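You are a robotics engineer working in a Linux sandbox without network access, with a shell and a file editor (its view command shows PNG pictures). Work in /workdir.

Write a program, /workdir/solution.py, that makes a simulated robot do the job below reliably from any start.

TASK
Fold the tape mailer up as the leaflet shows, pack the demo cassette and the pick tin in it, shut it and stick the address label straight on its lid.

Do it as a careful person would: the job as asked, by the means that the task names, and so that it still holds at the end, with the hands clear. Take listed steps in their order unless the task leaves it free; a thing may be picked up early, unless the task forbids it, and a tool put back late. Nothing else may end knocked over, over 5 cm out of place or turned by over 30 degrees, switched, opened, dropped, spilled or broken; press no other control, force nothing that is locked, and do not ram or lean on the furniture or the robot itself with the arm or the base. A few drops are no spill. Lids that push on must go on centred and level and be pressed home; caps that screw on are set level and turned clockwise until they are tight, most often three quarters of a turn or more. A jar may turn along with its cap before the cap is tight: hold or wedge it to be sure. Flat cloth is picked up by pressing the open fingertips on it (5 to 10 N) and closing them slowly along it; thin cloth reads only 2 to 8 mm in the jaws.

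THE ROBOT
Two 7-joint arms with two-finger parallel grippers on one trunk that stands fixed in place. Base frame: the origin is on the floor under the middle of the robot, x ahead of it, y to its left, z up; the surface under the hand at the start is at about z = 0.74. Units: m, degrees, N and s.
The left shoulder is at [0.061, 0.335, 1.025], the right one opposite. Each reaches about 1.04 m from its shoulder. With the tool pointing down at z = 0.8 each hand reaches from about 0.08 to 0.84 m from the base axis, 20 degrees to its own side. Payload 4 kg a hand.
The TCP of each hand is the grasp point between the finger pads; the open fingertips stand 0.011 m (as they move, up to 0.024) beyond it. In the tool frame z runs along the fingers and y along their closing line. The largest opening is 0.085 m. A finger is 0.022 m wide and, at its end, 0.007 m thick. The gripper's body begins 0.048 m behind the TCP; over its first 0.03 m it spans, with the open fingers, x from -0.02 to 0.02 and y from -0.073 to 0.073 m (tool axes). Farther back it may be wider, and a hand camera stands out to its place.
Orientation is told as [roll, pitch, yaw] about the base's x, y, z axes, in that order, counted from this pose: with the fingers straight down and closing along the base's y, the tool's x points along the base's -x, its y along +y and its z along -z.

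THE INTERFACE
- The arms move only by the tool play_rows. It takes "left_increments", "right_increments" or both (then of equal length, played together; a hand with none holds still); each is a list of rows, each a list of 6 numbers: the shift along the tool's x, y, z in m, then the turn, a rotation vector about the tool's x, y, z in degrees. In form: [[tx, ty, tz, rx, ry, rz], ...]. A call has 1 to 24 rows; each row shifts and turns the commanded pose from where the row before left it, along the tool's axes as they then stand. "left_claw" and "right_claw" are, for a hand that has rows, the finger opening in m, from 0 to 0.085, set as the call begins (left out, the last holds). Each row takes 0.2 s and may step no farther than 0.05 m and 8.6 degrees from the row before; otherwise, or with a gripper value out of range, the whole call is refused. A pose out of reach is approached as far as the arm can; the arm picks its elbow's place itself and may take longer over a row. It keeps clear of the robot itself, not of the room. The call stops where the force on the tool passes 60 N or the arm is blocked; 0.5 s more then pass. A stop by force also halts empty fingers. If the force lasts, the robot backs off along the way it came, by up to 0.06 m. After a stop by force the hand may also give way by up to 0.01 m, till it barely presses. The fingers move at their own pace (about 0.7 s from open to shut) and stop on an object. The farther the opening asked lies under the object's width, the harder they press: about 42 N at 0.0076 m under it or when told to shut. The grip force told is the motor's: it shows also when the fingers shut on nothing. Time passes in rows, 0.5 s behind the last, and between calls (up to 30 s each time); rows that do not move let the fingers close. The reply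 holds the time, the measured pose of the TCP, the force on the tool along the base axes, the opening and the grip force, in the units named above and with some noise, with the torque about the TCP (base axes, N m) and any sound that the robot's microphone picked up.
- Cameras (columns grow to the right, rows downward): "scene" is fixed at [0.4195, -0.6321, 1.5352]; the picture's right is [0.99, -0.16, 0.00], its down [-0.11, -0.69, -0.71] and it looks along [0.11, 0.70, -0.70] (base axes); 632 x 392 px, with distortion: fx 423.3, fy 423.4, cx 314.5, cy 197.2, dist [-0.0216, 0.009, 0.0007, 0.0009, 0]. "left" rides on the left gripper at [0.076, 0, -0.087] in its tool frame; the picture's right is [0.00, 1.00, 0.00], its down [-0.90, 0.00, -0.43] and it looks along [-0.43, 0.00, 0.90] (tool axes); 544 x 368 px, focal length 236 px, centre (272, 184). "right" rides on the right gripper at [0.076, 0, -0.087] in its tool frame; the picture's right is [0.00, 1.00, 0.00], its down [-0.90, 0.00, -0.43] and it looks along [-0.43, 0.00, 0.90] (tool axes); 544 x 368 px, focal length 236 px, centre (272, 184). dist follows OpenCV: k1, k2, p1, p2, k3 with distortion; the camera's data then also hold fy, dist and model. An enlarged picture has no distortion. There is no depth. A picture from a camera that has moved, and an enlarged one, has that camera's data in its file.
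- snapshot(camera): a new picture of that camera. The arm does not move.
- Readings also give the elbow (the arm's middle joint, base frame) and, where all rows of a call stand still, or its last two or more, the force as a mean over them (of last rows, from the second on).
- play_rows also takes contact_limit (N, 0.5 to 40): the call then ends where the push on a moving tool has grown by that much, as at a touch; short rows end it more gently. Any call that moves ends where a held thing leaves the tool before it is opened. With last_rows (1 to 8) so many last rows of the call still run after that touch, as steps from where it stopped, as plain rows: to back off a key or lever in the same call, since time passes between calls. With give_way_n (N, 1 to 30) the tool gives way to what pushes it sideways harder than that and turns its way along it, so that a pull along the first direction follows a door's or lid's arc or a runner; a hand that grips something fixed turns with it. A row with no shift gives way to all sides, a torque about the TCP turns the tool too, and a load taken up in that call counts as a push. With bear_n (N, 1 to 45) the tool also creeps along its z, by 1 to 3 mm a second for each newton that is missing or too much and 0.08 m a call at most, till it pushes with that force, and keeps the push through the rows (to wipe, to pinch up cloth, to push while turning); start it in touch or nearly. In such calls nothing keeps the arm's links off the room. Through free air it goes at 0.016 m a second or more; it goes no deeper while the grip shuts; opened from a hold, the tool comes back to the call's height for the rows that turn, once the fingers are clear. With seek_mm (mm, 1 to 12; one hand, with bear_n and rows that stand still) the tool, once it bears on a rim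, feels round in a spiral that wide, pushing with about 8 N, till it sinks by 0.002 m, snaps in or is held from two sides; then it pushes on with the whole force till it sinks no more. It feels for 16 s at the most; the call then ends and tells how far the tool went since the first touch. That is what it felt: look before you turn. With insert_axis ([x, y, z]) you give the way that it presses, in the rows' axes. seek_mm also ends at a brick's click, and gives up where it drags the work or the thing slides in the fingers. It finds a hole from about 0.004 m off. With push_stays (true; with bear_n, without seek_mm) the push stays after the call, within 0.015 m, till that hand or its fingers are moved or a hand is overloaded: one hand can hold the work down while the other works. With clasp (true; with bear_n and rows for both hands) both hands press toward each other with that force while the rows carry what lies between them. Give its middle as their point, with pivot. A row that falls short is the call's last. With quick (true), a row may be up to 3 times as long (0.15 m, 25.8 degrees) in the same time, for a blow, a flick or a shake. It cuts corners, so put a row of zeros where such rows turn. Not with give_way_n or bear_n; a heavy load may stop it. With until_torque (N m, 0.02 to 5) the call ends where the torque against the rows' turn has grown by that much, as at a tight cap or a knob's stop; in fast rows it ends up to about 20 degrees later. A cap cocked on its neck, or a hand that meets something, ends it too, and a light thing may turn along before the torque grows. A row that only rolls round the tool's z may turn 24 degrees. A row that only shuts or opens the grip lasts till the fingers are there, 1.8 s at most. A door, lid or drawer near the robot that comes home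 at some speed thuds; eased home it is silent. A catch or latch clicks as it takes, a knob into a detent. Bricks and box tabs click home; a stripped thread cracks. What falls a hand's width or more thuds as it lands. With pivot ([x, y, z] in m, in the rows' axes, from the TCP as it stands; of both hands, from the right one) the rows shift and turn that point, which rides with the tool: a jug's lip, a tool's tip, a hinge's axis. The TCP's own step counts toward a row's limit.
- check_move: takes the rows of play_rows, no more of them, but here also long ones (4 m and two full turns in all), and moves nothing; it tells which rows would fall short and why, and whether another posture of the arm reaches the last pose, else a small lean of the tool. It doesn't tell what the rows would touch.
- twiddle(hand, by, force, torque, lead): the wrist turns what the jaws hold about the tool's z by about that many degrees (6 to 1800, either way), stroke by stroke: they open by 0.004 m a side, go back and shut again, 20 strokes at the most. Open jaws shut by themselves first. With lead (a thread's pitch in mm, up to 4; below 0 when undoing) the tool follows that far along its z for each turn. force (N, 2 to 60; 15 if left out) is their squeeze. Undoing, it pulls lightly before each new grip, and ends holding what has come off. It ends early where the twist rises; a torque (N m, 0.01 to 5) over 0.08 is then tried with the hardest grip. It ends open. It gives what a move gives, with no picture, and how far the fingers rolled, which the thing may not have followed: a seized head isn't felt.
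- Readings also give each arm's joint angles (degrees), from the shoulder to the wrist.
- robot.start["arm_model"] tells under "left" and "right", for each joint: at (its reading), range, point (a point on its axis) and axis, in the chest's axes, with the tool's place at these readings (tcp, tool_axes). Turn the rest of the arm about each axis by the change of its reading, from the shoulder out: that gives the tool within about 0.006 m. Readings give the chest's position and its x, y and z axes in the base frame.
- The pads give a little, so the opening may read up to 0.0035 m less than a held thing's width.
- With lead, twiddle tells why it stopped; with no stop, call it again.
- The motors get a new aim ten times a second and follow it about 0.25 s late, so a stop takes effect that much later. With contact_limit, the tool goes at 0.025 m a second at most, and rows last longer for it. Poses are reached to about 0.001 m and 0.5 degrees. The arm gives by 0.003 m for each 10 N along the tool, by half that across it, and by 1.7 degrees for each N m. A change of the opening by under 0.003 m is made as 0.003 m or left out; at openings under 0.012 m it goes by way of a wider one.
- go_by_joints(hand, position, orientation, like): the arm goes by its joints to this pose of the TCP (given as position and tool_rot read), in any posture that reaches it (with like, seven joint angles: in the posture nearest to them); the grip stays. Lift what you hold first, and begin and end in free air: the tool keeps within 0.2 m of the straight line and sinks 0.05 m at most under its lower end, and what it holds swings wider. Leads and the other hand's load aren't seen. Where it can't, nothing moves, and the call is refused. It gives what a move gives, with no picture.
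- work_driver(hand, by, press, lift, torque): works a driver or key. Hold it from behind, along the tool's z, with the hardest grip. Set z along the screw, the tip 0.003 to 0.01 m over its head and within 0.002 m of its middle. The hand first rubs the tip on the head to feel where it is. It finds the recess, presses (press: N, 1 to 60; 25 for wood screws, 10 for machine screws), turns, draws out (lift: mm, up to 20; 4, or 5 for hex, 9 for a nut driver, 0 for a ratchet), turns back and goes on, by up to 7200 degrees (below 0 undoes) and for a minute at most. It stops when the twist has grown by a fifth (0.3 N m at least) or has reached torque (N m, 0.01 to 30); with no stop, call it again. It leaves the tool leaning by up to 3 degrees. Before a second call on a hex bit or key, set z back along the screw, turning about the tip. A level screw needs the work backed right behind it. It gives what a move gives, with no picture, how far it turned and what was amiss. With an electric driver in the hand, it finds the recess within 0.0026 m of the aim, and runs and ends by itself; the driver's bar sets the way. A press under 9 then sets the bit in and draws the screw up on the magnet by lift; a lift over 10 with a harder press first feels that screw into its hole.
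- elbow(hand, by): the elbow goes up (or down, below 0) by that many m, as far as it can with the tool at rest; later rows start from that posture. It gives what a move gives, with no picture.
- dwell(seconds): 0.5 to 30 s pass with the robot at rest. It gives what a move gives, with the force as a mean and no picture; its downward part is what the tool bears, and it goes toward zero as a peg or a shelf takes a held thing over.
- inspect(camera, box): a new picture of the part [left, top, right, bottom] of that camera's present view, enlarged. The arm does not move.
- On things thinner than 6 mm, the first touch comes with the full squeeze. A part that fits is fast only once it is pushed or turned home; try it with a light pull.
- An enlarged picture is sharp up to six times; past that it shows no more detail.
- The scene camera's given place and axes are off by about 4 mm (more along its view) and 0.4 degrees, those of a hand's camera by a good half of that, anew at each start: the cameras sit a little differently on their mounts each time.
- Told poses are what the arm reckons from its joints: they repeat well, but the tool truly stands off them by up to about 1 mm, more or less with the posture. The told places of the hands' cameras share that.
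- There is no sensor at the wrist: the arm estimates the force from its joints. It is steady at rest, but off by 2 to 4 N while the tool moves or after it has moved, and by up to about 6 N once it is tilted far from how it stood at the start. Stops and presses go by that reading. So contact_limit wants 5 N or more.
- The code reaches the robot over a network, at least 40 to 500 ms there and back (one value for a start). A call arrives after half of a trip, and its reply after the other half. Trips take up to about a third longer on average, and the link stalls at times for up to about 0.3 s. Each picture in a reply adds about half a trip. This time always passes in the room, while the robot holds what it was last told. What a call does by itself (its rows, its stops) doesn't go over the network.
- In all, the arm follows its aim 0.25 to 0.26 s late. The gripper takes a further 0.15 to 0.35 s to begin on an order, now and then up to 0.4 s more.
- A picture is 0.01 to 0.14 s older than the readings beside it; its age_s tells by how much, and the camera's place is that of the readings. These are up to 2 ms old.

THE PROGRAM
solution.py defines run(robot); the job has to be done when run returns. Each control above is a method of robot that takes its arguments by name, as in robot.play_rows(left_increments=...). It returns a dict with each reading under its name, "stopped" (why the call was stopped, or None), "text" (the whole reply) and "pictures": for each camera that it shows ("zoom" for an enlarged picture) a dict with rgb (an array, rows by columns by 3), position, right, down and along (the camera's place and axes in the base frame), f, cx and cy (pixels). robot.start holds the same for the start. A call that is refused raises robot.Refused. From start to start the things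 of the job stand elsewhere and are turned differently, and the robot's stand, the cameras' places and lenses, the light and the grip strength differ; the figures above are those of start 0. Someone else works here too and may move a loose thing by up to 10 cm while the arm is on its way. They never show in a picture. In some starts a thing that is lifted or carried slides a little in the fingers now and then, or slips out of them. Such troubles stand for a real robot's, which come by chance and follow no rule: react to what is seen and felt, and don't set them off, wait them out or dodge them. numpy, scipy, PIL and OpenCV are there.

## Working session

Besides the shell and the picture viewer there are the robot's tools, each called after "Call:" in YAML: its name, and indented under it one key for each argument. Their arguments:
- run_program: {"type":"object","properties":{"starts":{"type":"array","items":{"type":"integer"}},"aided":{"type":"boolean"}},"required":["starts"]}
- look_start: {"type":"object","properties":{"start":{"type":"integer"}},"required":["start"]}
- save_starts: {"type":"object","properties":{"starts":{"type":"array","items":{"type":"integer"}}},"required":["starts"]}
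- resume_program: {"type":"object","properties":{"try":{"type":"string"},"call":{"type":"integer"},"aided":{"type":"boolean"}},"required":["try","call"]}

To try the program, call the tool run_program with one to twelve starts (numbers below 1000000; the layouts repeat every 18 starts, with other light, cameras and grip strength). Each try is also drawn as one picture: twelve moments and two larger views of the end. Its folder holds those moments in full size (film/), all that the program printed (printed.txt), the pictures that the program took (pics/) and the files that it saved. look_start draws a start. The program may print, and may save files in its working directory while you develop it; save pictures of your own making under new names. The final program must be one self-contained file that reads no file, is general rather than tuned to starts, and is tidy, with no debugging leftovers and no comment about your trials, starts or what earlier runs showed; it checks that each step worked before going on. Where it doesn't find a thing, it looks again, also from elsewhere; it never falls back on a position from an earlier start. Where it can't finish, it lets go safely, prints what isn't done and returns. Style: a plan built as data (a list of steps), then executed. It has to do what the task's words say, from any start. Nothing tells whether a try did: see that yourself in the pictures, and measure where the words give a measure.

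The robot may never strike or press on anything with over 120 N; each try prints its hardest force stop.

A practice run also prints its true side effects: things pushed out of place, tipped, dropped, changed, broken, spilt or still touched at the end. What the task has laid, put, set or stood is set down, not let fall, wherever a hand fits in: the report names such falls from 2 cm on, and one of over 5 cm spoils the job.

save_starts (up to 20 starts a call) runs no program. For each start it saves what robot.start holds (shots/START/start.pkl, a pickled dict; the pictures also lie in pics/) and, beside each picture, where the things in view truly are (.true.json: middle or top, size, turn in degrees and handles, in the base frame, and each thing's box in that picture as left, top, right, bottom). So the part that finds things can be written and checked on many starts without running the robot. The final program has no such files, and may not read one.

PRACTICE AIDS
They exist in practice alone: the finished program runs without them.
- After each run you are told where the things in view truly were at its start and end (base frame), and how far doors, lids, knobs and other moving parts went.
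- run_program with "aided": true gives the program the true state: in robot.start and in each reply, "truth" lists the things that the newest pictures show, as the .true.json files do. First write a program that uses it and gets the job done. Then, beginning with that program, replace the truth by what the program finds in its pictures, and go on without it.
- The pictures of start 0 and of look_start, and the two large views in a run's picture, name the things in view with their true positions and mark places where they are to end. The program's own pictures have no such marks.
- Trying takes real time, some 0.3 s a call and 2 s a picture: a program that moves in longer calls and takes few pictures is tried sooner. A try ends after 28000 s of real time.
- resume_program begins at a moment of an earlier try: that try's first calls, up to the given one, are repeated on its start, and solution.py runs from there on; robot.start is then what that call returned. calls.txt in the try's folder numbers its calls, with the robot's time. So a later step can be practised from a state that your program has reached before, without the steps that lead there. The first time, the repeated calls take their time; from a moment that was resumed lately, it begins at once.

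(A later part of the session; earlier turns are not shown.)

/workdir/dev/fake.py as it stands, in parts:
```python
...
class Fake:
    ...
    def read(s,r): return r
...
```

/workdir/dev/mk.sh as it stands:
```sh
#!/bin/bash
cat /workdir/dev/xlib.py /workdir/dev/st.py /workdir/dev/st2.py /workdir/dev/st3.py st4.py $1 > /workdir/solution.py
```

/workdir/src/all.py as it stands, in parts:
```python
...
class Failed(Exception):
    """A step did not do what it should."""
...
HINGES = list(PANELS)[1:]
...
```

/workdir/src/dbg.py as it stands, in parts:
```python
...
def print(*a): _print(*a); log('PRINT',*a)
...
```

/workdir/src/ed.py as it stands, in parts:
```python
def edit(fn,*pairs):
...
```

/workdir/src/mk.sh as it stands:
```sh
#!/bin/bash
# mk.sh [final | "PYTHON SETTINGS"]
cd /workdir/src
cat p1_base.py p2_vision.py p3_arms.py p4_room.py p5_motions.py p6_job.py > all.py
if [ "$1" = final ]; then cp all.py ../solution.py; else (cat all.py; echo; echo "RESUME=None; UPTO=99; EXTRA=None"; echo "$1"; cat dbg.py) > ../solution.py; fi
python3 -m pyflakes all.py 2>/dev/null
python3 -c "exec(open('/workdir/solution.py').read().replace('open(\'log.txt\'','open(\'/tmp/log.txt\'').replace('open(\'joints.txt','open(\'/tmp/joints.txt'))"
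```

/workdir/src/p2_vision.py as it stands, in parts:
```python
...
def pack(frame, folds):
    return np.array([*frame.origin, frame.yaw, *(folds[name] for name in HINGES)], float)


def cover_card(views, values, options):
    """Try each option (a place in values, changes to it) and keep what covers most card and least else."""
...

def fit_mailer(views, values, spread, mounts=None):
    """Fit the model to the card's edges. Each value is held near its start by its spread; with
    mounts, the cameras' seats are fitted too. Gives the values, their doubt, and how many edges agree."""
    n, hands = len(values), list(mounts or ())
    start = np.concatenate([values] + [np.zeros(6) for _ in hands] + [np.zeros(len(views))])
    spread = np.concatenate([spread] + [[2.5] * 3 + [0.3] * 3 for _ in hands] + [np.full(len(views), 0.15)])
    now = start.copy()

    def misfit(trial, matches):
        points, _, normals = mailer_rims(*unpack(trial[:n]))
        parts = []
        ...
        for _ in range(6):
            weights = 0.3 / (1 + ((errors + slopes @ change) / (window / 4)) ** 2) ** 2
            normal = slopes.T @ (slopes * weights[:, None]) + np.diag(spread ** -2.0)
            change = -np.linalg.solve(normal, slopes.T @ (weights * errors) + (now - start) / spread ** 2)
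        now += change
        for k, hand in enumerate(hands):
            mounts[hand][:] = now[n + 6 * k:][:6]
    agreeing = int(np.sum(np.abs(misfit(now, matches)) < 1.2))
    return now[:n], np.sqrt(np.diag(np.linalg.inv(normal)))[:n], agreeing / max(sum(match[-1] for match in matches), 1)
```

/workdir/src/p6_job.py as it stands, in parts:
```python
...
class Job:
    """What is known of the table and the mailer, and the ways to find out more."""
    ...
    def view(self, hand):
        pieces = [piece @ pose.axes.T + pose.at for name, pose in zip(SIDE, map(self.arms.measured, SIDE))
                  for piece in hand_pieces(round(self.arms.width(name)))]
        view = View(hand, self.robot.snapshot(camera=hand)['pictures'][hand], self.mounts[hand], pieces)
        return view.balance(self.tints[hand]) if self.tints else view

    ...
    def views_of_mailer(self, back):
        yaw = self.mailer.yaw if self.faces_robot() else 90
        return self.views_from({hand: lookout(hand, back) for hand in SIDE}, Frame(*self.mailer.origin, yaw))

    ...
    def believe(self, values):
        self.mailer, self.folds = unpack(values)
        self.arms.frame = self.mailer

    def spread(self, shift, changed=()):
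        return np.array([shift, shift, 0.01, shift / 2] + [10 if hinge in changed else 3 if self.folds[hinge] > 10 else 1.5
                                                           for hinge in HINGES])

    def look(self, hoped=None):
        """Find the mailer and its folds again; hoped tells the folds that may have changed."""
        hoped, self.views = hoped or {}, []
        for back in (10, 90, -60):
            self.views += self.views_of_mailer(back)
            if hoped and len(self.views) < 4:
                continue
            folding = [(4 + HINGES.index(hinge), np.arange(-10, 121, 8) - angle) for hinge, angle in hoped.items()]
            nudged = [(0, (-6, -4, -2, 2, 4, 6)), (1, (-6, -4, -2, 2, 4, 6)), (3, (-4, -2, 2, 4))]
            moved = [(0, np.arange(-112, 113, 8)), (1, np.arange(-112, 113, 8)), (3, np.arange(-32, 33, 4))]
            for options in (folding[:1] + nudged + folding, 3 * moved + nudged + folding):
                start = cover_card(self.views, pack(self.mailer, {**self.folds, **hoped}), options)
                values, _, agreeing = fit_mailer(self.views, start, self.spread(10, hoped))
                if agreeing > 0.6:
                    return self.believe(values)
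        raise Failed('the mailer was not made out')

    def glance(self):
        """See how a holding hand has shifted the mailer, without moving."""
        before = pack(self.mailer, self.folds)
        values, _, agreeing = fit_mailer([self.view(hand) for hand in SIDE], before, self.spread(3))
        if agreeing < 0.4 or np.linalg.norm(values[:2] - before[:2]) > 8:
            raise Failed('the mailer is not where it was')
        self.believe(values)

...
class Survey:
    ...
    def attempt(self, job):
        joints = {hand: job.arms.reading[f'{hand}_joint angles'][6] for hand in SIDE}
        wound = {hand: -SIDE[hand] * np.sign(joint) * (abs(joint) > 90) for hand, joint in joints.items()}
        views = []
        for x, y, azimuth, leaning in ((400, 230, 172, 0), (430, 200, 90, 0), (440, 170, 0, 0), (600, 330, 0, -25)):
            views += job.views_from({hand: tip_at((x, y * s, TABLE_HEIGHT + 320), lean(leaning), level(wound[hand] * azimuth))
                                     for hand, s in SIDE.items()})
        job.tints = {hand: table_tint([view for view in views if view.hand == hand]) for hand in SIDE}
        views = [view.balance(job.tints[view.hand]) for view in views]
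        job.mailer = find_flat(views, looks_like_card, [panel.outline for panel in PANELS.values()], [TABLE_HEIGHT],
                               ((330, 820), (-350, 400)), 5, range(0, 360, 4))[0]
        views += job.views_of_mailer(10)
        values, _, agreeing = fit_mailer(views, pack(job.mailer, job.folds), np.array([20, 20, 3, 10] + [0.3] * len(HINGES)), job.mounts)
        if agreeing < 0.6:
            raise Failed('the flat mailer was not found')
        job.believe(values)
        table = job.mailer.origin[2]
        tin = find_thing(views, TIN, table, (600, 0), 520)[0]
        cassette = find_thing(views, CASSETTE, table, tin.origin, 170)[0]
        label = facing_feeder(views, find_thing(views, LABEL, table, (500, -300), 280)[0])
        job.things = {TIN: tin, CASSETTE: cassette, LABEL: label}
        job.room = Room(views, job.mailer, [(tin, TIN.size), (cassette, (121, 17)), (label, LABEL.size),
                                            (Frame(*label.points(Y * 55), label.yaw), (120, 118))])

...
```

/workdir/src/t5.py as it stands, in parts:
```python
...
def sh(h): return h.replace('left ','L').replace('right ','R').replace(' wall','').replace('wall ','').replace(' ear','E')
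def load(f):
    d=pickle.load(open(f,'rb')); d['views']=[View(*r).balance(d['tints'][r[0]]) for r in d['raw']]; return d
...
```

```bash
cd /workdir/src; cat dbg.py; cat x0.py x4.py; cat ../dev/S; cat t7.py t22.py t23.py t20.py
```

```text
# ---- practice-only logging
import pickle, time, traceback, sys
np.set_printoptions(precision=1,suppress=True,linewidth=200)
_log=open('log.txt','w'); _T0=time.time(); _S={'calls':0,'truth':{},'fresh':{},'pics':[],'n':0}
_print=print; _jl=open('joints.txt','w')
def log(*a): _log.write(' '.join(str(x) for x in a)+'\n'); _log.flush()
def print(*a): _print(*a); log('PRINT',*a)
def _short(h): return h.replace('left ','L').replace('right ','R').replace(' wall','').replace('wall ','').replace(' ear','E')
def _true_folds():
    out={}
    for n,t in _S['fresh'].items():
        if 'now' in t:
            n=n[12:]; n=n.replace('right ','@').replace('left ','right ').replace('@','left ').replace('lid wing','wing')
            out[{'front wall':'front','back wall':'back','tuck flap':'tuck'}.get(n,n)]=t['now']
    return out
class _Robot:
    def __init__(s,r): s.r=r; s.Refused=r.Refused; s.start=r.start
    def __getattr__(s,name):
        f=getattr(s.r,name)
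        def call(**k):
            rep=f(**k); _S['calls']+=1
            if rep.get('pictures'):
                for t in rep.get('truth') or []: _S['truth'][t['name']]=t; _S['fresh'][t['name']]=t
            if 'left_elbow' in rep and name=='play_rows':
                c=[]
                for h in SIDE:
                    ax=Rotation.from_euler('xyz',rep[h+'_tool_rot'],degrees=True).as_matrix()*(-1,1,-1); t=np.array(rep[h+'_position'])*1000; w=t-ax[:,2]*WRIST
                    c.append(np.vstack([np.linspace(np.array(rep[h+'_elbow'])*1000,w,30),np.linspace(w,t-ax[:,2]*140,15)]))
                d=spatial.distance.cdist(*c)
                if d.min()<150:
                    fr=sys._getframe()
                    while fr.f_code.co_name in('call','follow','move','go','jaws','pinch','press','relax','hold','_hd'): fr=fr.f_back
                    log('   ARMS %.0f'%d.min(),*np.unravel_index(d.argmin(),d.shape),fr.f_code.co_name)
            if name=='elbow': log('   ELBOW',k,np.array(_S['last'][k['hand']+'_elbow'])*1000,np.array(rep[k['hand']+'_elbow'])*1000,(np.array(rep[k['hand']+'_position'])-_S['last'][k['hand']+'_position'])*1000,rep['stopped'])
            if 'left_elbow' in rep: _S['last']=rep
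            if 'left_elbow' in rep and name!='snapshot':
                fr=sys._getframe()
                while fr.f_code.co_name in('call','follow','move','go','jaws','pinch','press','relax','hold','_hd'): fr=fr.f_back
                _jl.write('%d %s %s %s\n'%(_S['calls'],name,fr.f_code.co_name,' '.join('%.0f'%v for h in SIDE for v in [*rep[h+'_joint angles'],*np.array(rep[h+'_elbow'])*1000,*np.array(rep[h+'_position'])*1000]))); _jl.flush()
            for l in rep['text'].split('\n'):
                if l.startswith(('stopped','heard')) or 'out of reach' in l: log('   TEXT',_S['calls'],l[:170])
            return rep
        return call
_View_init=View.__init__
def _vi(s,hand,picture,mount,hidden_by): _View_init(s,hand,picture,mount,hidden_by); s.raw=(hand,picture,mount.copy(),hidden_by)
View.__init__=_vi
_fit=fit_mailer
def fit_mailer(views,values,spread,mounts=None):
    r=_fit(views,values,spread,mounts); _S['fit']=(views,values,spread,r); return r
def _report(job,tag,before,arg):
    views,start,spread,(v,d,q)=_S['fit']; fr,folds=unpack(v); m=_S['fresh'].get('tape mailer'); tf=_true_folds(); _S['n']+=1
    err='' if m is None else 'err %s %.1f'%((fr.origin[:2]-np.array(m['centre'][:2])*1000)@fr.axes[:2,:2],wrap(fr.yaw-m['yaw']))
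    log('  %s#%d c%d q%.2f'%(tag,_S['n'],_S['calls'],q),'(%.0f %.0f %.0f)'%(*fr.origin[:2],wrap(fr.yaw)),err,' '.join('%s=%.0f/%s'%(_short(h),folds[h],'%.0f'%tf[h] if h in tf else '?') for h in HINGES if (arg and h in arg) or (h in tf and abs(tf[h]-folds[h])>2.5) or (tag=='look' and h in('front','back') and folds[h]>5)))
    pickle.dump(dict(tag=tag,raw=[w.raw for w in views],tints=job.tints,before=before,hoped=arg,start=start,spread=spread,values=v,truth=dict(_S['fresh']),tf=tf),open('look%03d.pkl'%_S['n'],'wb')); _S['fresh']={}
def _wrap_look(name):
    f=getattr(Job,name)
    def g(job,*a):
        before=pack(job.mailer,job.folds); _S['fresh']={}
        try: return f(job,*a)
        finally:
            if 'fit' in _S: _report(job,name,before,a[0] if a else None)
    setattr(Job,name,g)
_wrap_look('look'); _wrap_look('glance')
_slide=Job.slide
def _sl(job,goal): log('  slide to',goal.origin,goal.yaw); return _slide(job,goal)
Job.slide=_sl
_play=Job.play
def _pl(job,motions):
    log('  play c%d cost %.2f'%(_S['calls'],job.cost(Rehearsal(motions,job.folds,{h:job.mailer.local(p) for h,p in job.arms.aim.items()})))); return _play(job,motions)
Job.play=_pl
_hold=Hands.hold
def _hd(s,h,pose,depth):
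    f0=s.force(h); _hold(s,h,pose,depth)
    if isinstance(s,Arms): log('   hold',h[0],'F',(s.force(h)-f0)@s.frame.axes,'aim off',(s.aim[h].at-s.frame.pose(pose).at)@s.frame.axes)
Hands.hold=_hd
_give=Arms.give
def _gv(s,h): g=_give(s,h); log('   give',h[0],g); return g
Arms.give=_gv
_ew=Arms.expect_width
def _ew2(s,h,a,b): log('   width',h,'%.1f'%s.width(h)); return _ew(s,h,a,b)
Arms.expect_width=_ew2
_find=find_thing
def find_thing(views,thing,table,near,span):
    top,c=_find(views,thing,table,near,span); t=_S['truth'].get({'cassette':'demo cassette'}.get(thing.name,thing.name)); _S['n']+=1
    log('  find#%d'%_S['n'],thing.name,'%.2f'%c,top.origin,'%.0f'%top.yaw,'' if t is None else 'err %s %.1f'%((top.origin-np.r_[t['centre'][:2],t['foot_top_z'][1]]*1000)@top.axes,wrap(2*(top.yaw-t['yaw']))/2))
    if len(views)<5: pickle.dump(dict(raw=[w.raw for w in views],thing=thing.name,table=table,near=near,span=span,truth=t,tints=_S['job'].tints),open('find%03d.pkl'%_S['n'],'wb'))
    return top,c
_ft=fit_top
def fit_top(views,looks,size,frame,slack=3.0):
    top,c=_ft(views,looks,size,frame,slack)
    if sys._getframe(1).f_code.co_name!='find_thing' and 'job' in _S:
        _S['n']+=1; log('  top#%d'%_S['n'],'%.2f'%c,(top.origin-frame.origin)@frame.axes,'%.1f'%(top.yaw-frame.yaw))
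        pickle.dump(dict(raw=[w.raw for w in views],size=size,frame=(*frame.origin,frame.yaw),tints=_S['job'].tints),open('top%03d.pkl'%_S['n'],'wb'))
    return top,c
_shows=shows
def shows(*a): r=_shows(*a); log('  shows %.2f'%r); return r
_carry=carry_out
def carry_out(job,step):
    k=_PLAN.index(step); _S['job']=job
    if k==0 and RESUME is None: _S['fit']=None; del _S['fit']
    if k>UPTO: raise Failed('practice stop')
    if RESUME is not None and not _S.get('resumed'):
        _S['resumed']=1; st=pickle.load(open('/workdir/runs/%s/state%02d.pkl'%RESUME,'rb')); _S['calls']=st['calls']; _S['n']=st['n']
        for h in SIDE: job.mounts[h][:]=st['mounts'][h]
        job.tints=st['tints']; job.believe(st['values']); job.things={t:Frame(*v) for t,v in zip((TIN,CASSETTE,LABEL),st['things'])}
        job.room=Room.__new__(Room); job.room.__dict__.update(pickle.load(open(_S.setdefault('room',st['room'] if st['room'][0]=='/' else '/workdir/runs/%s/room.pkl'%RESUME[0]),'rb')))
        job.arms.aim={h:Pose(*p) for h,p in st['aim'].items()}; job.locked_sides={h for h in SIDE if job.folds[h+' outer wall']>75}
    if job.room is not None:
        import os
        if 'room' not in _S: _S['room']='room.pkl'; pickle.dump({**job.room.__dict__,'distance':job.room.distance.astype(np.float16)},open('room.pkl','wb'))
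        pickle.dump(dict(calls=_S['calls'],n=_S['n'],mounts=job.mounts,tints=job.tints,values=pack(job.mailer,job.folds),things=[(*job.things[t].origin,job.things[t].yaw) for t in(TIN,CASSETTE,LABEL)],room=_S['room'],aim={h:tuple(p) for h,p in job.arms.aim.items()}),open('state%02d.pkl'%k,'wb'))
    log('STEP',k,step.name,'call',_S['calls'],'t=%.0f/%.0f'%(job.arms.reading['time_s'],time.time()-_T0))
    _carry(job,step)
    if k==0: _report(job,'survey',None,None); log('  edge',job.room.edge,'table %.1f'%job.room.table)
_run=run; _PLAN=list(PLAN)
def run(robot):
    global PLAN,RESUME,UPTO
    r=_Robot(robot)
    if RESUME is not None:
        if 'left_position' not in r.start: r.start=robot.dwell(seconds=.5)
        if isinstance(RESUME,list): RESUME=min(RESUME,key=lambda c:sum(np.linalg.norm(p[0]-np.array(r.start[h+'_position'])*1000) for h,p in pickle.load(open('/workdir/runs/%s/state%02d.pkl'%c,'rb'))['aim'].items()))
        if UPTO is None: UPTO=RESUME[1]
        PLAN=_PLAN[RESUME[1]:]
    try: _run(r)
    except Exception: log(traceback.format_exc()); raise
    log('END call',_S['calls'],'real %.0f'%(time.time()-_T0))
def probe(arms,hand,tag,hinges=('front',),cam=None,save=False):
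    if isinstance(arms,Rehearsal): return
    _S['fresh']={}
    for c in ([cam] if cam else SIDE):
        r=arms.robot.snapshot(camera=c); im=r['pictures'][c]['rgb']
    tf=_true_folds(); m=_S['fresh'].get('tape mailer'); out=[]
    for h in ([hand] if hand else SIDE):
        q=arms.measured(h); tip=(q.at+q.axes[:,2]*tip_length(arms.width(h))-arms.frame.origin)@arms.frame.axes
        out+=[h[0],tip,'F',np.round(arms.force(h)@arms.frame.axes).astype(int),'w%.1f'%arms.width(h)]
    log(*[' '.join(str(x).split()) for x in ['P',tag,*out,[round(tf[h]) if h in tf else '?' for h in hinges],'' if m is None else ((np.array(m['centre'])*1000-arms.frame.origin)@arms.frame.axes)[:2]]])
RESUME=('094_start67',12); UPTO=None; ATTEMPTS=1
def _exp(job):
    a=job.arms; a.frame=job.mailer; h='left'; s=1; H=('left outer wall','left wall top','left inner wall')
    def pr(t): probe(a,h,t,H,cam='scene')
    def lev(d,fw=16,x=79.5):
        on=tip_on(np.array([x*s,-14,56.]),Z,lean(0,-fw),FRONT)
        a.go(h,on.backed(90),on.shifted(Z*8),gap=0,step=40); a.press(h,on,d,creep=.35,step=6); a.wait(.5); pr('press%d'%d); a.relax(h); a.go(h,on.backed(90)); pr('after')
    def grip(tag,gap=0,down=6):
        g=side_wall_grip(h); a.go(h,*g.way_in,gap=32,step=40); a.jaws(h,gap); a.wait(.5); pr(tag+' shut')
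        a.press(h,a.here(h),down,step=5); a.wait(.5); pr(tag+' down'); a.relax(h); a.jaws(h,32); a.go(h,*g.way_in[::-1]); pr(tag+' off')
    pr('start')
    for d in(4,8,12): lev(d)
    grip('full'); grip('gentle',8); grip('deep',0,20); lev(12); grip('full'); lev(16)
    raise Failed('stop')
PLAN[12].attempt=_exp; PLAN[12].done=lambda job:True
#!/bin/bash
# short logs: S [runno] [start]
n=$(ls -td /workdir/runs/*|head -1|xargs basename|cut -d_ -f1)
for d in $(ls -dv /workdir/runs/${1:-$n}_start${2:-*}); do echo "== $(basename $d)"; python3 - $d/log.txt <<'P'
import sys,re
out=''
for l in open(sys.argv[1]):
    l=re.sub(' +',' ',l.strip()).replace('[ ','[').replace(' ]',']')
    if l.startswith('STEP'): w=l.split(); out+='\n%s@%s'%(w[1],w[-2]); continue
    if l.startswith('give'): out+=' g'+l[7:] if '-v' in sys.argv else ''; continue
    if l.startswith(('glance','width','hold','survey','ARMS')): continue
    if l.startswith(('shows','edge')) or l.startswith('top') and float(l.split()[1])>.6: continue
    if l.startswith('play'): c=float(l.split()[-1]); out+=' COST%.1f'%c if c>.6 else ''; continue
    if l.startswith('look'):
        q=float(re.search(r' q([\d.]+)',l)[1]); f=[x for x in re.findall(r'\S+=\S+',l) if not re.search('top|inner',x) and not(re.search(r'E=-?[012]/',x))]
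        f=[x for x in f if not re.match(r'[LR]\w+E=\d+/(8[4-9]|9.)',x)]
        f=[x for x in f if not re.match(r'(front|back)=(7[3-9]|8.|9[012])',x)]
        if f or q<.7: out+=' <'+('q%.2f '%q if q<.7 else '')+' '.join(x.replace('/?','') for x in f)+'>'
        continue
    if l.startswith('slide'): out+=' >'+str([round(float(x)) for x in re.findall(r'-?[\d.]+',l)][:2]+[round(float(l.split()[-1]))]); continue
    if l.startswith('TEXT'): out+=' '+('click' if 'heard: click' in l else 'left-tool' if 'held thing' in l else '!'+l[5:130]); continue
    if l.startswith('find'): out+=' '+re.sub(r'#\d+ (pick |address )?','-',re.sub(r'\[[^]]*\] -?\d+ err','',l)); continue
    out+=' | '+l[:110]
print(out.strip())
P
done
# replay the logged looks through the present Job.look
exec(open('t5.py').read().split("if __name__")[0])
for f in sorted(sum((glob.glob('/workdir/runs/%s/look*.pkl'%a) for a in sys.argv[1:]),[])):
    d=load(f)
    if not d['hoped']: continue
    job=Job.__new__(Job); job.arms=type('A',(),{})(); job.believe(d['before']); vs=list(d['views']); job.views_of_mailer=lambda b:[vs.pop(0),vs.pop(0)] if vs else []
    t=time.time()
    try: job.look(d['hoped'])
    except Failed: print(f,'FAILED'); continue
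    print(f[14:-4],'%.1fs'%(time.time()-t),job.mailer.origin[:2]-d['values'][:2],' '.join('%s=%.0f/%.0f'%(sh(h),job.folds[h],d['tf'].get(h,np.nan)) for h in d['hoped']))
# margins of the tin, cassette and label in saved surveys
import sys,pickle,glob
exec(open('/workdir/src/all.py').read())
def maps(ev,size,cell=3):
    out=[]
    radius=int(np.hypot(*size)/2/cell)+5
    for yaw in range(0,180,12):
        inside=np.zeros((2*radius+1,)*2,np.uint8); c=rectangle(*size)@Frame(0,0,0,yaw).axes[:2,:2].T/cell+radius
        cv2.fillConvexPoly(inside,np.round(c[:,::-1]*8).astype(np.int32),1,shift=3); ring=ndimage.binary_dilation(inside,iterations=4)&(inside==0)
        out.append(cv2.filter2D(ev,-1,(inside/inside.sum()-ring/ring.sum()).astype(np.float32)/2))
    return np.max(out,0)
seen=set()
for f in sorted(glob.glob('/workdir/runs/0[789]*/look004.pkl'),reverse=True):
    n=int(f.split('start')[1].split('/')[0])
    if n in seen: continue
    d=pickle.load(open(f,'rb'))
    if d.get('tag')!='survey': continue
    seen.add(n); views=[View(*r).balance(d['tints'][r[0]]) for r in d['raw']]; o='%d'%n
    for thing,name,z,area in((TIN,'pick tin',769,((80,1120),(-520,620))),(LABEL,'address label',816,((220,780),(-580,-20)))):
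        t=d['truth'].get(name)
        if not t: continue
        xs,ys=(np.arange(a,b,3.) for a,b in area); near=np.hypot(*np.meshgrid(xs-t['centre'][0]*1000,ys-t['centre'][1]*1000,indexing='ij'))
        S=from_above(views,[v.seen for v in views],xs,ys,z); E=from_above(views,[thing.looks(v) for v in views],xs,ys,z)
        for tag,m in(('mean',maps(E.sum(0)/np.maximum(S.sum(0),1),thing.size)),):
            k=np.unravel_index(np.where(near>50,m,-9).argmax(),m.shape); o+=' | %s %.2f vs %.2f (%d %d)'%(name[-5:],m[near<12].max(),m[k],xs[k[0]],ys[k[1]])
    print(o,flush=True)
# overlay of a look's fit: green agreeing, red tried and not agreeing
import sys,pickle
exec(open('/workdir/src/all.py').read())
d=pickle.load(open('/workdir/runs/%s/look%03d.pkl'%(sys.argv[1],int(sys.argv[2])),'rb'))
views=[View(*r).balance(d['tints'][r[0]]) for r in d['raw']]; v=d['values']; ims=[]
for w,r in zip(views,d['raw']):
    im=cv2.resize(r[1]['rgb'][:,:,::-1],None,fx=1.2,fy=1.2)
    ch,faces,across,edges,tried=match_edges(w,v,3); P,_,N=mailer_rims(*unpack(v)); px=w.project(P)
    for p in px: cv2.circle(im,tuple(np.clip(np.round((p+.5)*1.2),-9,2000).astype(int).tolist()),0,(255,0,0))
    e=np.sum((w.project(P[ch]+N[ch]*faces[:,None])-edges)*across,1)
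    for p,x in zip(edges,e): cv2.circle(im,tuple(np.round((p+.5)*1.2).astype(int).tolist()),1,(0,200,0) if abs(x)<1.2 else (0,0,255),-1)
    cv2.putText(im,'%d/%d/%d'%((abs(e)<1.2).sum(),len(e),tried),(5,20),0,.6,(0,0,255)); ims.append(im)
n=int(sys.argv[3]) if len(sys.argv)>3 else 4
cv2.imwrite('/tmp/a.png',np.vstack([np.hstack(ims[i:i+2]) for i in range(0,min(n,len(ims)),2)]))
# draw a slide's route over the room map: t20.py run k gx gy gyaw
import sys,pickle
exec(open('/workdir/src/all.py').read())
run,k=sys.argv[1],int(sys.argv[2])
st=pickle.load(open('/workdir/runs/%s/state%02d.pkl'%(run,k),'rb'))
room=Room.__new__(Room); room.__dict__.update(pickle.load(open('/workdir/runs/%s/room.pkl'%run,'rb'))); room.distance=room.distance.astype(np.float32)
mailer,folds=unpack(st['values']); goal=Frame(*map(float,sys.argv[3:5]),room.table,float(sys.argv[5]))
held=front_wall_grips(folds)[0].way_in[-1]
cloud=underside(np.vstack([mailer_rims(BASE,folds)[0],hand_cloud(0)@held.axes.T+held.at]),14)
path=room.route(mailer,goal,cloud,held.at)
h=(room.distance<0).sum(axis=2)*6.
im=cv2.applyColorMap(np.clip(h*2,0,255).astype(np.uint8),cv2.COLORMAP_JET); im[h==0]=230; im[int(room.edge/6)]=0
im=cv2.resize(np.ascontiguousarray(im[30:175,45:235][::-1,::-1]),None,fx=5,fy=5,interpolation=0)
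for i,f in enumerate(path):
    print('(%.0f %.0f %.0f %.0f)'%(*f.origin[:2],f.yaw,room.clearance(cloud,f.yaw,[f.origin[0]],[f.origin[1]]).item()),end=' ')
    for p in f.points(cloud): cv2.circle(im,(int((234.5-(p[1]+810)/6)*5),int((174.5-p[0]/6)*5)),1,(0,int(200*i/len(path)),200-int(200*i/len(path))),-1)
cv2.imwrite('/tmp/a.png',im)
```

```bash
cd /workdir/src; cat ed.py; cat t5.py | head -30; cat REF; ls /workdir/runs/094_start53 | head -80; tail -12 /workdir/runs/094_start53/log.txt | cut -c1-260; df -h /workdir | tail -1
```

```text
def edit(fn,*pairs):
    s=open(fn).read()
    for a,b in pairs:
        if isinstance(a,tuple):
            i=s.index(a[0]); j=s.index(a[1],i) if a[1] else len(s); s=s[:i]+b+s[j:]
        else:
            assert a in s,(fn,a); s=s.replace(a,b)
    open(fn,'w').write(s)
import sys,pickle,glob,time
exec(open('all.py').read())
np.set_printoptions(precision=1,suppress=True,linewidth=200)
def sh(h): return h.replace('left ','L').replace('right ','R').replace(' wall','').replace('wall ','').replace(' ear','E')
def load(f):
    d=pickle.load(open(f,'rb')); d['views']=[View(*r).balance(d['tints'][r[0]]) for r in d['raw']]; return d
def places(h): return [4+HINGES.index(h)]
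def gain(views,values):
    pieces=mailer_pieces(*unpack(values))
    return sum(cv2.resize(v.card,None,fx=.5,fy=.5,interpolation=cv2.INTER_AREA)[v.silhouette(pieces,.5)>0].sum() for v in views)
if __name__=='__main__':
  for f in sorted(glob.glob('/workdir/runs/%s/look*.pkl'%sys.argv[1])):
    d=load(f)
    if not d['hoped']: continue
    v=d['values'].copy()
    for h,a in {**d['hoped'],**d['tf']}.items(): v[places(h)]=a
    for h in d['hoped']:
        g=[]
        for a in range(0,121,10): w=v.copy(); w[places(h)]=a; g.append(gain(d['views'],w))
        print(f[-7:-4],'%7s'%sh(h),'%3.0f'%v[places(h)][0],(np.array(g)-gain(d['views'],v)).astype(int))
092_start54 089_start37 084_start38 092_start57 089_start40 084_start41 092_start60 093_start61 084_start44 092_start45 092_start46 092_start47 092_start48 084_start49 092_start50 092_start51 093_start52 093_start53
calls.txt
film
film.png
joints.txt
log.txt
look004.pkl
look005.pkl
look006.pkl
look007.pkl
look008.pkl
look009.pkl
look010.pkl
look011.pkl
look012.pkl
look013.pkl
look014.pkl
look015.pkl
look016.pkl
look017.pkl
pics
printed.txt
room.pkl
solution.py
state01.pkl
state02.pkl
state03.pkl
state04.pkl
state05.pkl
state06.pkl
   ARMS 149 44 44 click_side
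   hold r F [ 0.3  0.3 27.2] aim off [ -4.1   4.7 -17.9]
   give r [ 2.8 -3.7 14.2]
   ARMS 148 44 44 click_side
   ARMS 148 44 44 click_side
   TEXT 184 heard: click
   hold r F [ 0.3 -0.4 32.3] aim off [ -5.8   4.9 -22.9]
   give r [ 3.1 -4.1 18.9]
   ARMS 148 44 44 click_side
  look#17 c197 q0.57 (487 61 91) err [0.6 0.1] 0.3 front=75/? back=86/? lid=1/-1 LfrontE=84/89 LbackE=86/89 Louter=89/90 Ltop=90/84 Linner=91/95 Lwing=4/1 RfrontE=0/-7 RbackE=-3/-8
PRINT Gave up (the mailer was not made out). Not done: roll the left side over its ears; turn the right ears in; roll the right side over its ears; pack the cassette; pack the pick tin; turn the left wing in; turn the right wing in; bend the tuck flap; shut th
END call 197 real 741
/dev/vda        252G  6.5G   75G   9% /
```

```bash
cd /workdir/src; cat > /tmp/e.py <<'EOF'
from ed import edit
edit('p6_job.py',
(("        hoped, self.views = hoped or {}, []","    def glance(self)"),
'''        hoped, self.views, fits = hoped or {}, [], []
        folding = [(4 + HINGES.index(hinge), np.arange(-10, 121, 8) - angle) for hinge, angle in hoped.items()]
        nudged = [(0, (-6, -4, -2, 2, 4, 6)), (1, (-6, -4, -2, 2, 4, 6)), (3, (-4, -2, 2, 4))]
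        bent = [(4 + k, (-12, -8, -4, 4, 8, 12)) for k, hinge in enumerate(HINGES) if self.folds[hinge] > 10]
        moved = [(0, np.arange(-112, 113, 8)), (1, np.arange(-112, 113, 8)), (3, np.arange(-32, 33, 4))]
        for back in (10, 90, -60):
            self.views += self.views_of_mailer(back)
            if hoped and len(self.views) < 4:
                continue
            for options in (folding[:1] + nudged, nudged + bent, 3 * moved + nudged):
                start = cover_card(self.views, pack(self.mailer, {**self.folds, **hoped}), options + folding)
                fits.append(fit_mailer(self.views, start, self.spread(10, hoped)))
                if fits[-1].agreeing > 0.6:
                    return self.believe(fits[-1].values)
        best = max(fits, key=lambda fit: fit.agreeing)
        if best.agreeing < 0.45:
            raise Failed('the mailer was not made out')
        self.believe(best.values)

'''),
("        values, _, agreeing = fit_mailer([self.view(hand)","        values, agreeing = fit_mailer([self.view(hand)"),
("        values, _, agreeing = fit_mailer(views, pack(job.mailer","        values, agreeing = fit_mailer(views, pack(job.mailer"),
)
edit('p2_vision.py',
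("def fit_mailer(views, values, spread, mounts=None):","Fit = namedtuple('Fit', 'values agreeing')\n\n\ndef fit_mailer(views, values, spread, mounts=None):"),
("Gives the values, their doubt, and how many edges agree.","Gives the values and the share of edges that agree."),
("    return now[:n], np.sqrt(np.diag(np.linalg.inv(normal)))[:n], agreeing / max(sum(match[-1] for match in matches), 1)","    return Fit(now[:n], agreeing / max(sum(match[-1] for match in matches), 1))"))
edit('dbg.py',("views,start,spread,(v,d,q)=_S['fit']; fr","views,start,spread,(v,q)=_S['fit']; v=pack(job.mailer,job.folds); fr"))
EOF
python3 /tmp/e.py && ./mk.sh "UPTO=99" && cat > t24.py <<'EOF'
# replay given looks through the present Job.look, all fits printed
exec(open('t5.py').read().split("if __name__")[0])
_f=fit_mailer
def fit_mailer(*a):
    r=_f(*a); print('   %.2f'%r[1],' '.join('%s=%.0f'%(sh(h),v) for h,v in zip(HINGES,r[0][4:]) if v>10)); return r
for f in sys.argv[1:]:
    d=load('/workdir/runs/'+f+'.pkl')
    job=Job.__new__(Job); job.arms=type('A',(),{})(); job.believe(d['before']); vs=list(d['views']); job.views_of_mailer=lambda b:[vs.pop(0),vs.pop(0)] if vs else []
    print(f,d['hoped'],{sh(h):round(v) for h,v in d['tf'].items()}); t=time.time()
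    try: job.look(d['hoped'])
    except Failed: print(f,'FAILED'); continue
    print('%.1fs'%(time.time()-t))
EOF
python3 t24.py 094_start53/look017 094_start53/look016 094_start53/look015; grep -h "look#" /workdir/runs/09[24]*/log.txt | grep -o " q0\.[0-9]*" | sort | uniq -c | head -12
```

```text
      1  q0.56
      1  q0.57
      2  q0.61
      1  q0.62
      2  q0.63
      2  q0.65
      1  q0.66
      2  q0.67
      2  q0.68
      3  q0.69
      4  q0.70
      1  q0.71Traceback (most recent call last):
  File "/tmp/e.py", line 1, in <module>
    from ed import edit
ModuleNotFoundError: No module named 'ed'
python3.13: can't open file '/workdir/src/t24.py': [Errno 2] No such file or directory
```

```bash
cd /workdir/src; PYTHONPATH=. python3 /tmp/e.py && ./mk.sh "UPTO=99" ; cat > t24.py <<'EOF'
# replay given looks through the present Job.look, all fits printed
exec(open('t5.py').read().split("if __name__")[0])
_f=fit_mailer
def fit_mailer(*a):
    r=_f(*a); print('   %.2f'%r[1],' '.join('%s=%.0f'%(sh(h),v) for h,v in zip(HINGES,r[0][4:]) if v>10)); return r
for f in sys.argv[1:]:
    d=load('/workdir/runs/'+f+'.pkl')
    job=Job.__new__(Job); job.arms=type('A',(),{})(); job.believe(d['before']); vs=list(d['views']); job.views_of_mailer=lambda b:[vs.pop(0),vs.pop(0)] if vs else []
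    print(f,d['hoped'],{sh(h):round(v) for h,v in d['tf'].items()}); t=time.time()
    try: job.look(d['hoped'])
    except Failed: print(f,'FAILED'); continue
    print('%.1fs'%(time.time()-t))
EOF
python3 t24.py 094_start53/look017 094_start53/look016 094_start53/look015; grep "look#" /workdir/runs/09[24]*/log.txt | grep " q0\.[56]" | cut -c15-200
```

```text
094_start53/look017 {'left outer wall': 90, 'left wall top': 89, 'left inner wall': 91} {'Rwing': 0, 'Lwing': 1, 'tuck': 23, 'Ltop': 84, 'lid': -1, 'RbackE': -8, 'Louter': 90, 'Linner': 95, 'RfrontE': -7, 'LbackE': 89, 'LfrontE': 89, 'Rinner': 0, 'Rtop': 1}
   0.57 front=85 back=86 tuck=23 LfrontE=84 LbackE=86 Louter=89 Ltop=89 Linner=91
   0.58 front=86 back=87 tuck=22 LfrontE=84 LbackE=86 Louter=89 Ltop=89 Linner=91
   0.51 front=75 back=85 tuck=24 LfrontE=84 LbackE=86 Louter=89 Ltop=90 Linner=91
   0.58 front=74 back=87 tuck=20 LfrontE=84 LbackE=86 Louter=89 Ltop=90 Linner=91
   0.64 front=86 back=88 tuck=21 LfrontE=84 LbackE=86 Louter=89 Ltop=90 Linner=91
4.5s
094_start53/look016 None {'front': 74, 'back': 74, 'Router': 0, 'RfrontE': -7, 'RbackE': -8, 'Rtop': 1, 'LfrontE': 87, 'lid': 1, 'LbackE': 85, 'Rwing': 0, 'Rinner': 0}
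   0.56 front=75 back=73 tuck=26 LfrontE=84 LbackE=86
   0.54 front=75 back=73 tuck=25 LfrontE=84 LbackE=86
   0.56 front=75 back=73 tuck=26 LfrontE=84 LbackE=86
   0.56 front=75 back=73 tuck=26 LfrontE=84 LbackE=86
   0.54 front=75 back=73 tuck=25 LfrontE=84 LbackE=86
   0.56 front=75 back=73 tuck=26 LfrontE=84 LbackE=86
   0.56 front=75 back=73 tuck=26 LfrontE=84 LbackE=86
   0.54 front=75 back=73 tuck=25 LfrontE=84 LbackE=86
   0.56 front=75 back=73 tuck=26 LfrontE=84 LbackE=86
3.2s
094_start53/look015 {'left front ear': 81, 'left back ear': 81} {'Rwing': 0, 'Lwing': 0, 'tuck': 26, 'LbackE': 85, 'RbackE': -8, 'LfrontE': 87, 'lid': 1, 'RfrontE': -7, 'Rinner': 0, 'Rtop': 1, 'Linner': 0, 'Ltop': 0}
   0.65 front=75 back=74 tuck=26 LfrontE=84 LbackE=86
0.5s
092_start47/log.txt:  look#23 c268 q0.67 (500 84 74) err [0.8 0.8] 0.2 front=88/? back=89/? LbackE=85/89 Ltop=90/77 Linner=91/102 RbackE=84/89 Router=88/90 Rtop=90/80 Rinner=91/99
092_start53/log.txt:  look#12 c118 q0.69 (694 15 102) err [ 0.9 -0.4] 0.5 front=81/? back=81/? lid=3/1 tuck=22/26 LfrontE=0/-6 LbackE=0/-7 RfrontE=-0/-6 RbackE=-1/-7
092_start53/log.txt:  look#14 c141 q0.61 (537 74 117) err [1.6 0.3] -0.1 front=81/? back=86/? lid=3/1 tuck=23/26 LfrontE=0/-6 LbackE=0/-11 RfrontE=-0/-6 RbackE=-1/-11
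092_start53/log.txt:  look#15 c149 q0.66 (483 59 91) err [ 1.  -0.2] 0.7 front=81/? back=84/? LfrontE=1/-6 LbackE=0/-11 RfrontE=-0/-6 RbackE=-1/-11
094_start52/log.txt:  look#19 c209 q0.69 (411 12 74) err [ 0.3 -1.3] -0.2 front=80/? back=87/? LfrontE=81/89 Louter=87/90 Ltop=89/81 Linner=91/98 RfrontE=1/-11 RbackE=-1/-9
094_start53/log.txt:  look#12 c118 q0.61 (707 65 89) err [-0.1  0.5] 0.8 front=81/? back=82/? lid=1/1 tuck=27/26 LfrontE=-1/-7 LbackE=0/-8 RfrontE=0/-7 RbackE=-2/-8
094_start53/log.txt:  look#13 c126 q0.65 (485 60 91) err [0.8 1.1] 0.9 front=81/? back=79/? LfrontE=-1/-7 LbackE=0/-8 RfrontE=0/-7 RbackE=-2/-8
094_start53/log.txt:  look#15 c147 q0.65 (485 60 91) err [0.7 1.3] 1.0 front=75/? back=74/? LfrontE=84/87 LbackE=86/85 Lwing=3/0 RfrontE=0/-7 RbackE=-2/-8 Rwing=-3/0
094_start53/log.txt:  look#17 c197 q0.57 (487 61 91) err [0.6 0.1] 0.3 front=75/? back=86/? lid=1/-1 LfrontE=84/89 LbackE=86/89 Louter=89/90 Ltop=90/84 Linner=91/95 Lwing=4/1 RfrontE=0/-
094_start59/log.txt:  look#17 c184 q0.67 (411 52 82) err [0.  0.7] -0.4 front=80/? back=83/? Louter=53/52 Ltop=53/35 Linner=64/76 RfrontE=-0/-8 RbackE=-0/-8
094_start66/log.txt:  look#15 c140 q0.63 (590 -85 99) err [0.6 1.4] 0.5 front=85/? back=75/? LfrontE=81/87 LbackE=86/85 RfrontE=0/-10 RbackE=-2/-7
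094_start66/log.txt:  look#18 c195 q0.63 (545 -74 116) err [-0.2  1.3] 0.6 front=86/? back=86/? lid=2/-2 LfrontE=82/89 LbackE=87/89 Louter=90/90 Ltop=90/80 Linner=91/99 RfrontE=0/-10 Rba
094_start66/log.txt:  look#34 c357 q0.68 (578 -49 90) err [1.1 1.6] -0.5 front=88/? back=90/? Louter=89/52 Ltop=90/43 Linner=91/76 Lwing=91/84 RbackE=83/89
094_start66/log.txt:  look#36 c373 q0.56 (580 -79 90) err [0.3 1.3] -0.6 front=91/? back=90/? tuck=19/19 Ltop=90/46 Linner=91/78 Lwing=90/84 RfrontE=83/89 RbackE=83/89
094_start67/log.txt:  look#36 c372 q0.68 (500 -69 98) err [-0.  -0.1] -0.6 front=87/? back=91/? tuck=18/18 Ltop=90/46 Linner=91/75 RfrontE=84/89 RbackE=84/89
094_start67/log.txt:  look#37 c383 q0.62 (507 -103 102) err [-0.4  0.6] -0.2 front=87/? back=91/? tuck=19/18 LbackE=87/83 Ltop=90/38 Linner=91/61 RfrontE=84/89 RbackE=84/89
094_start67/log.txt:  look#38 c394 q0.69 (507 -111 101) err [0.2 0.4] -0.6 front=87/? back=91/? tuck=19/18 LbackE=87/83 Ltop=90/49 Linner=91/65 RbackE=84/89 Rwing=87/84
```

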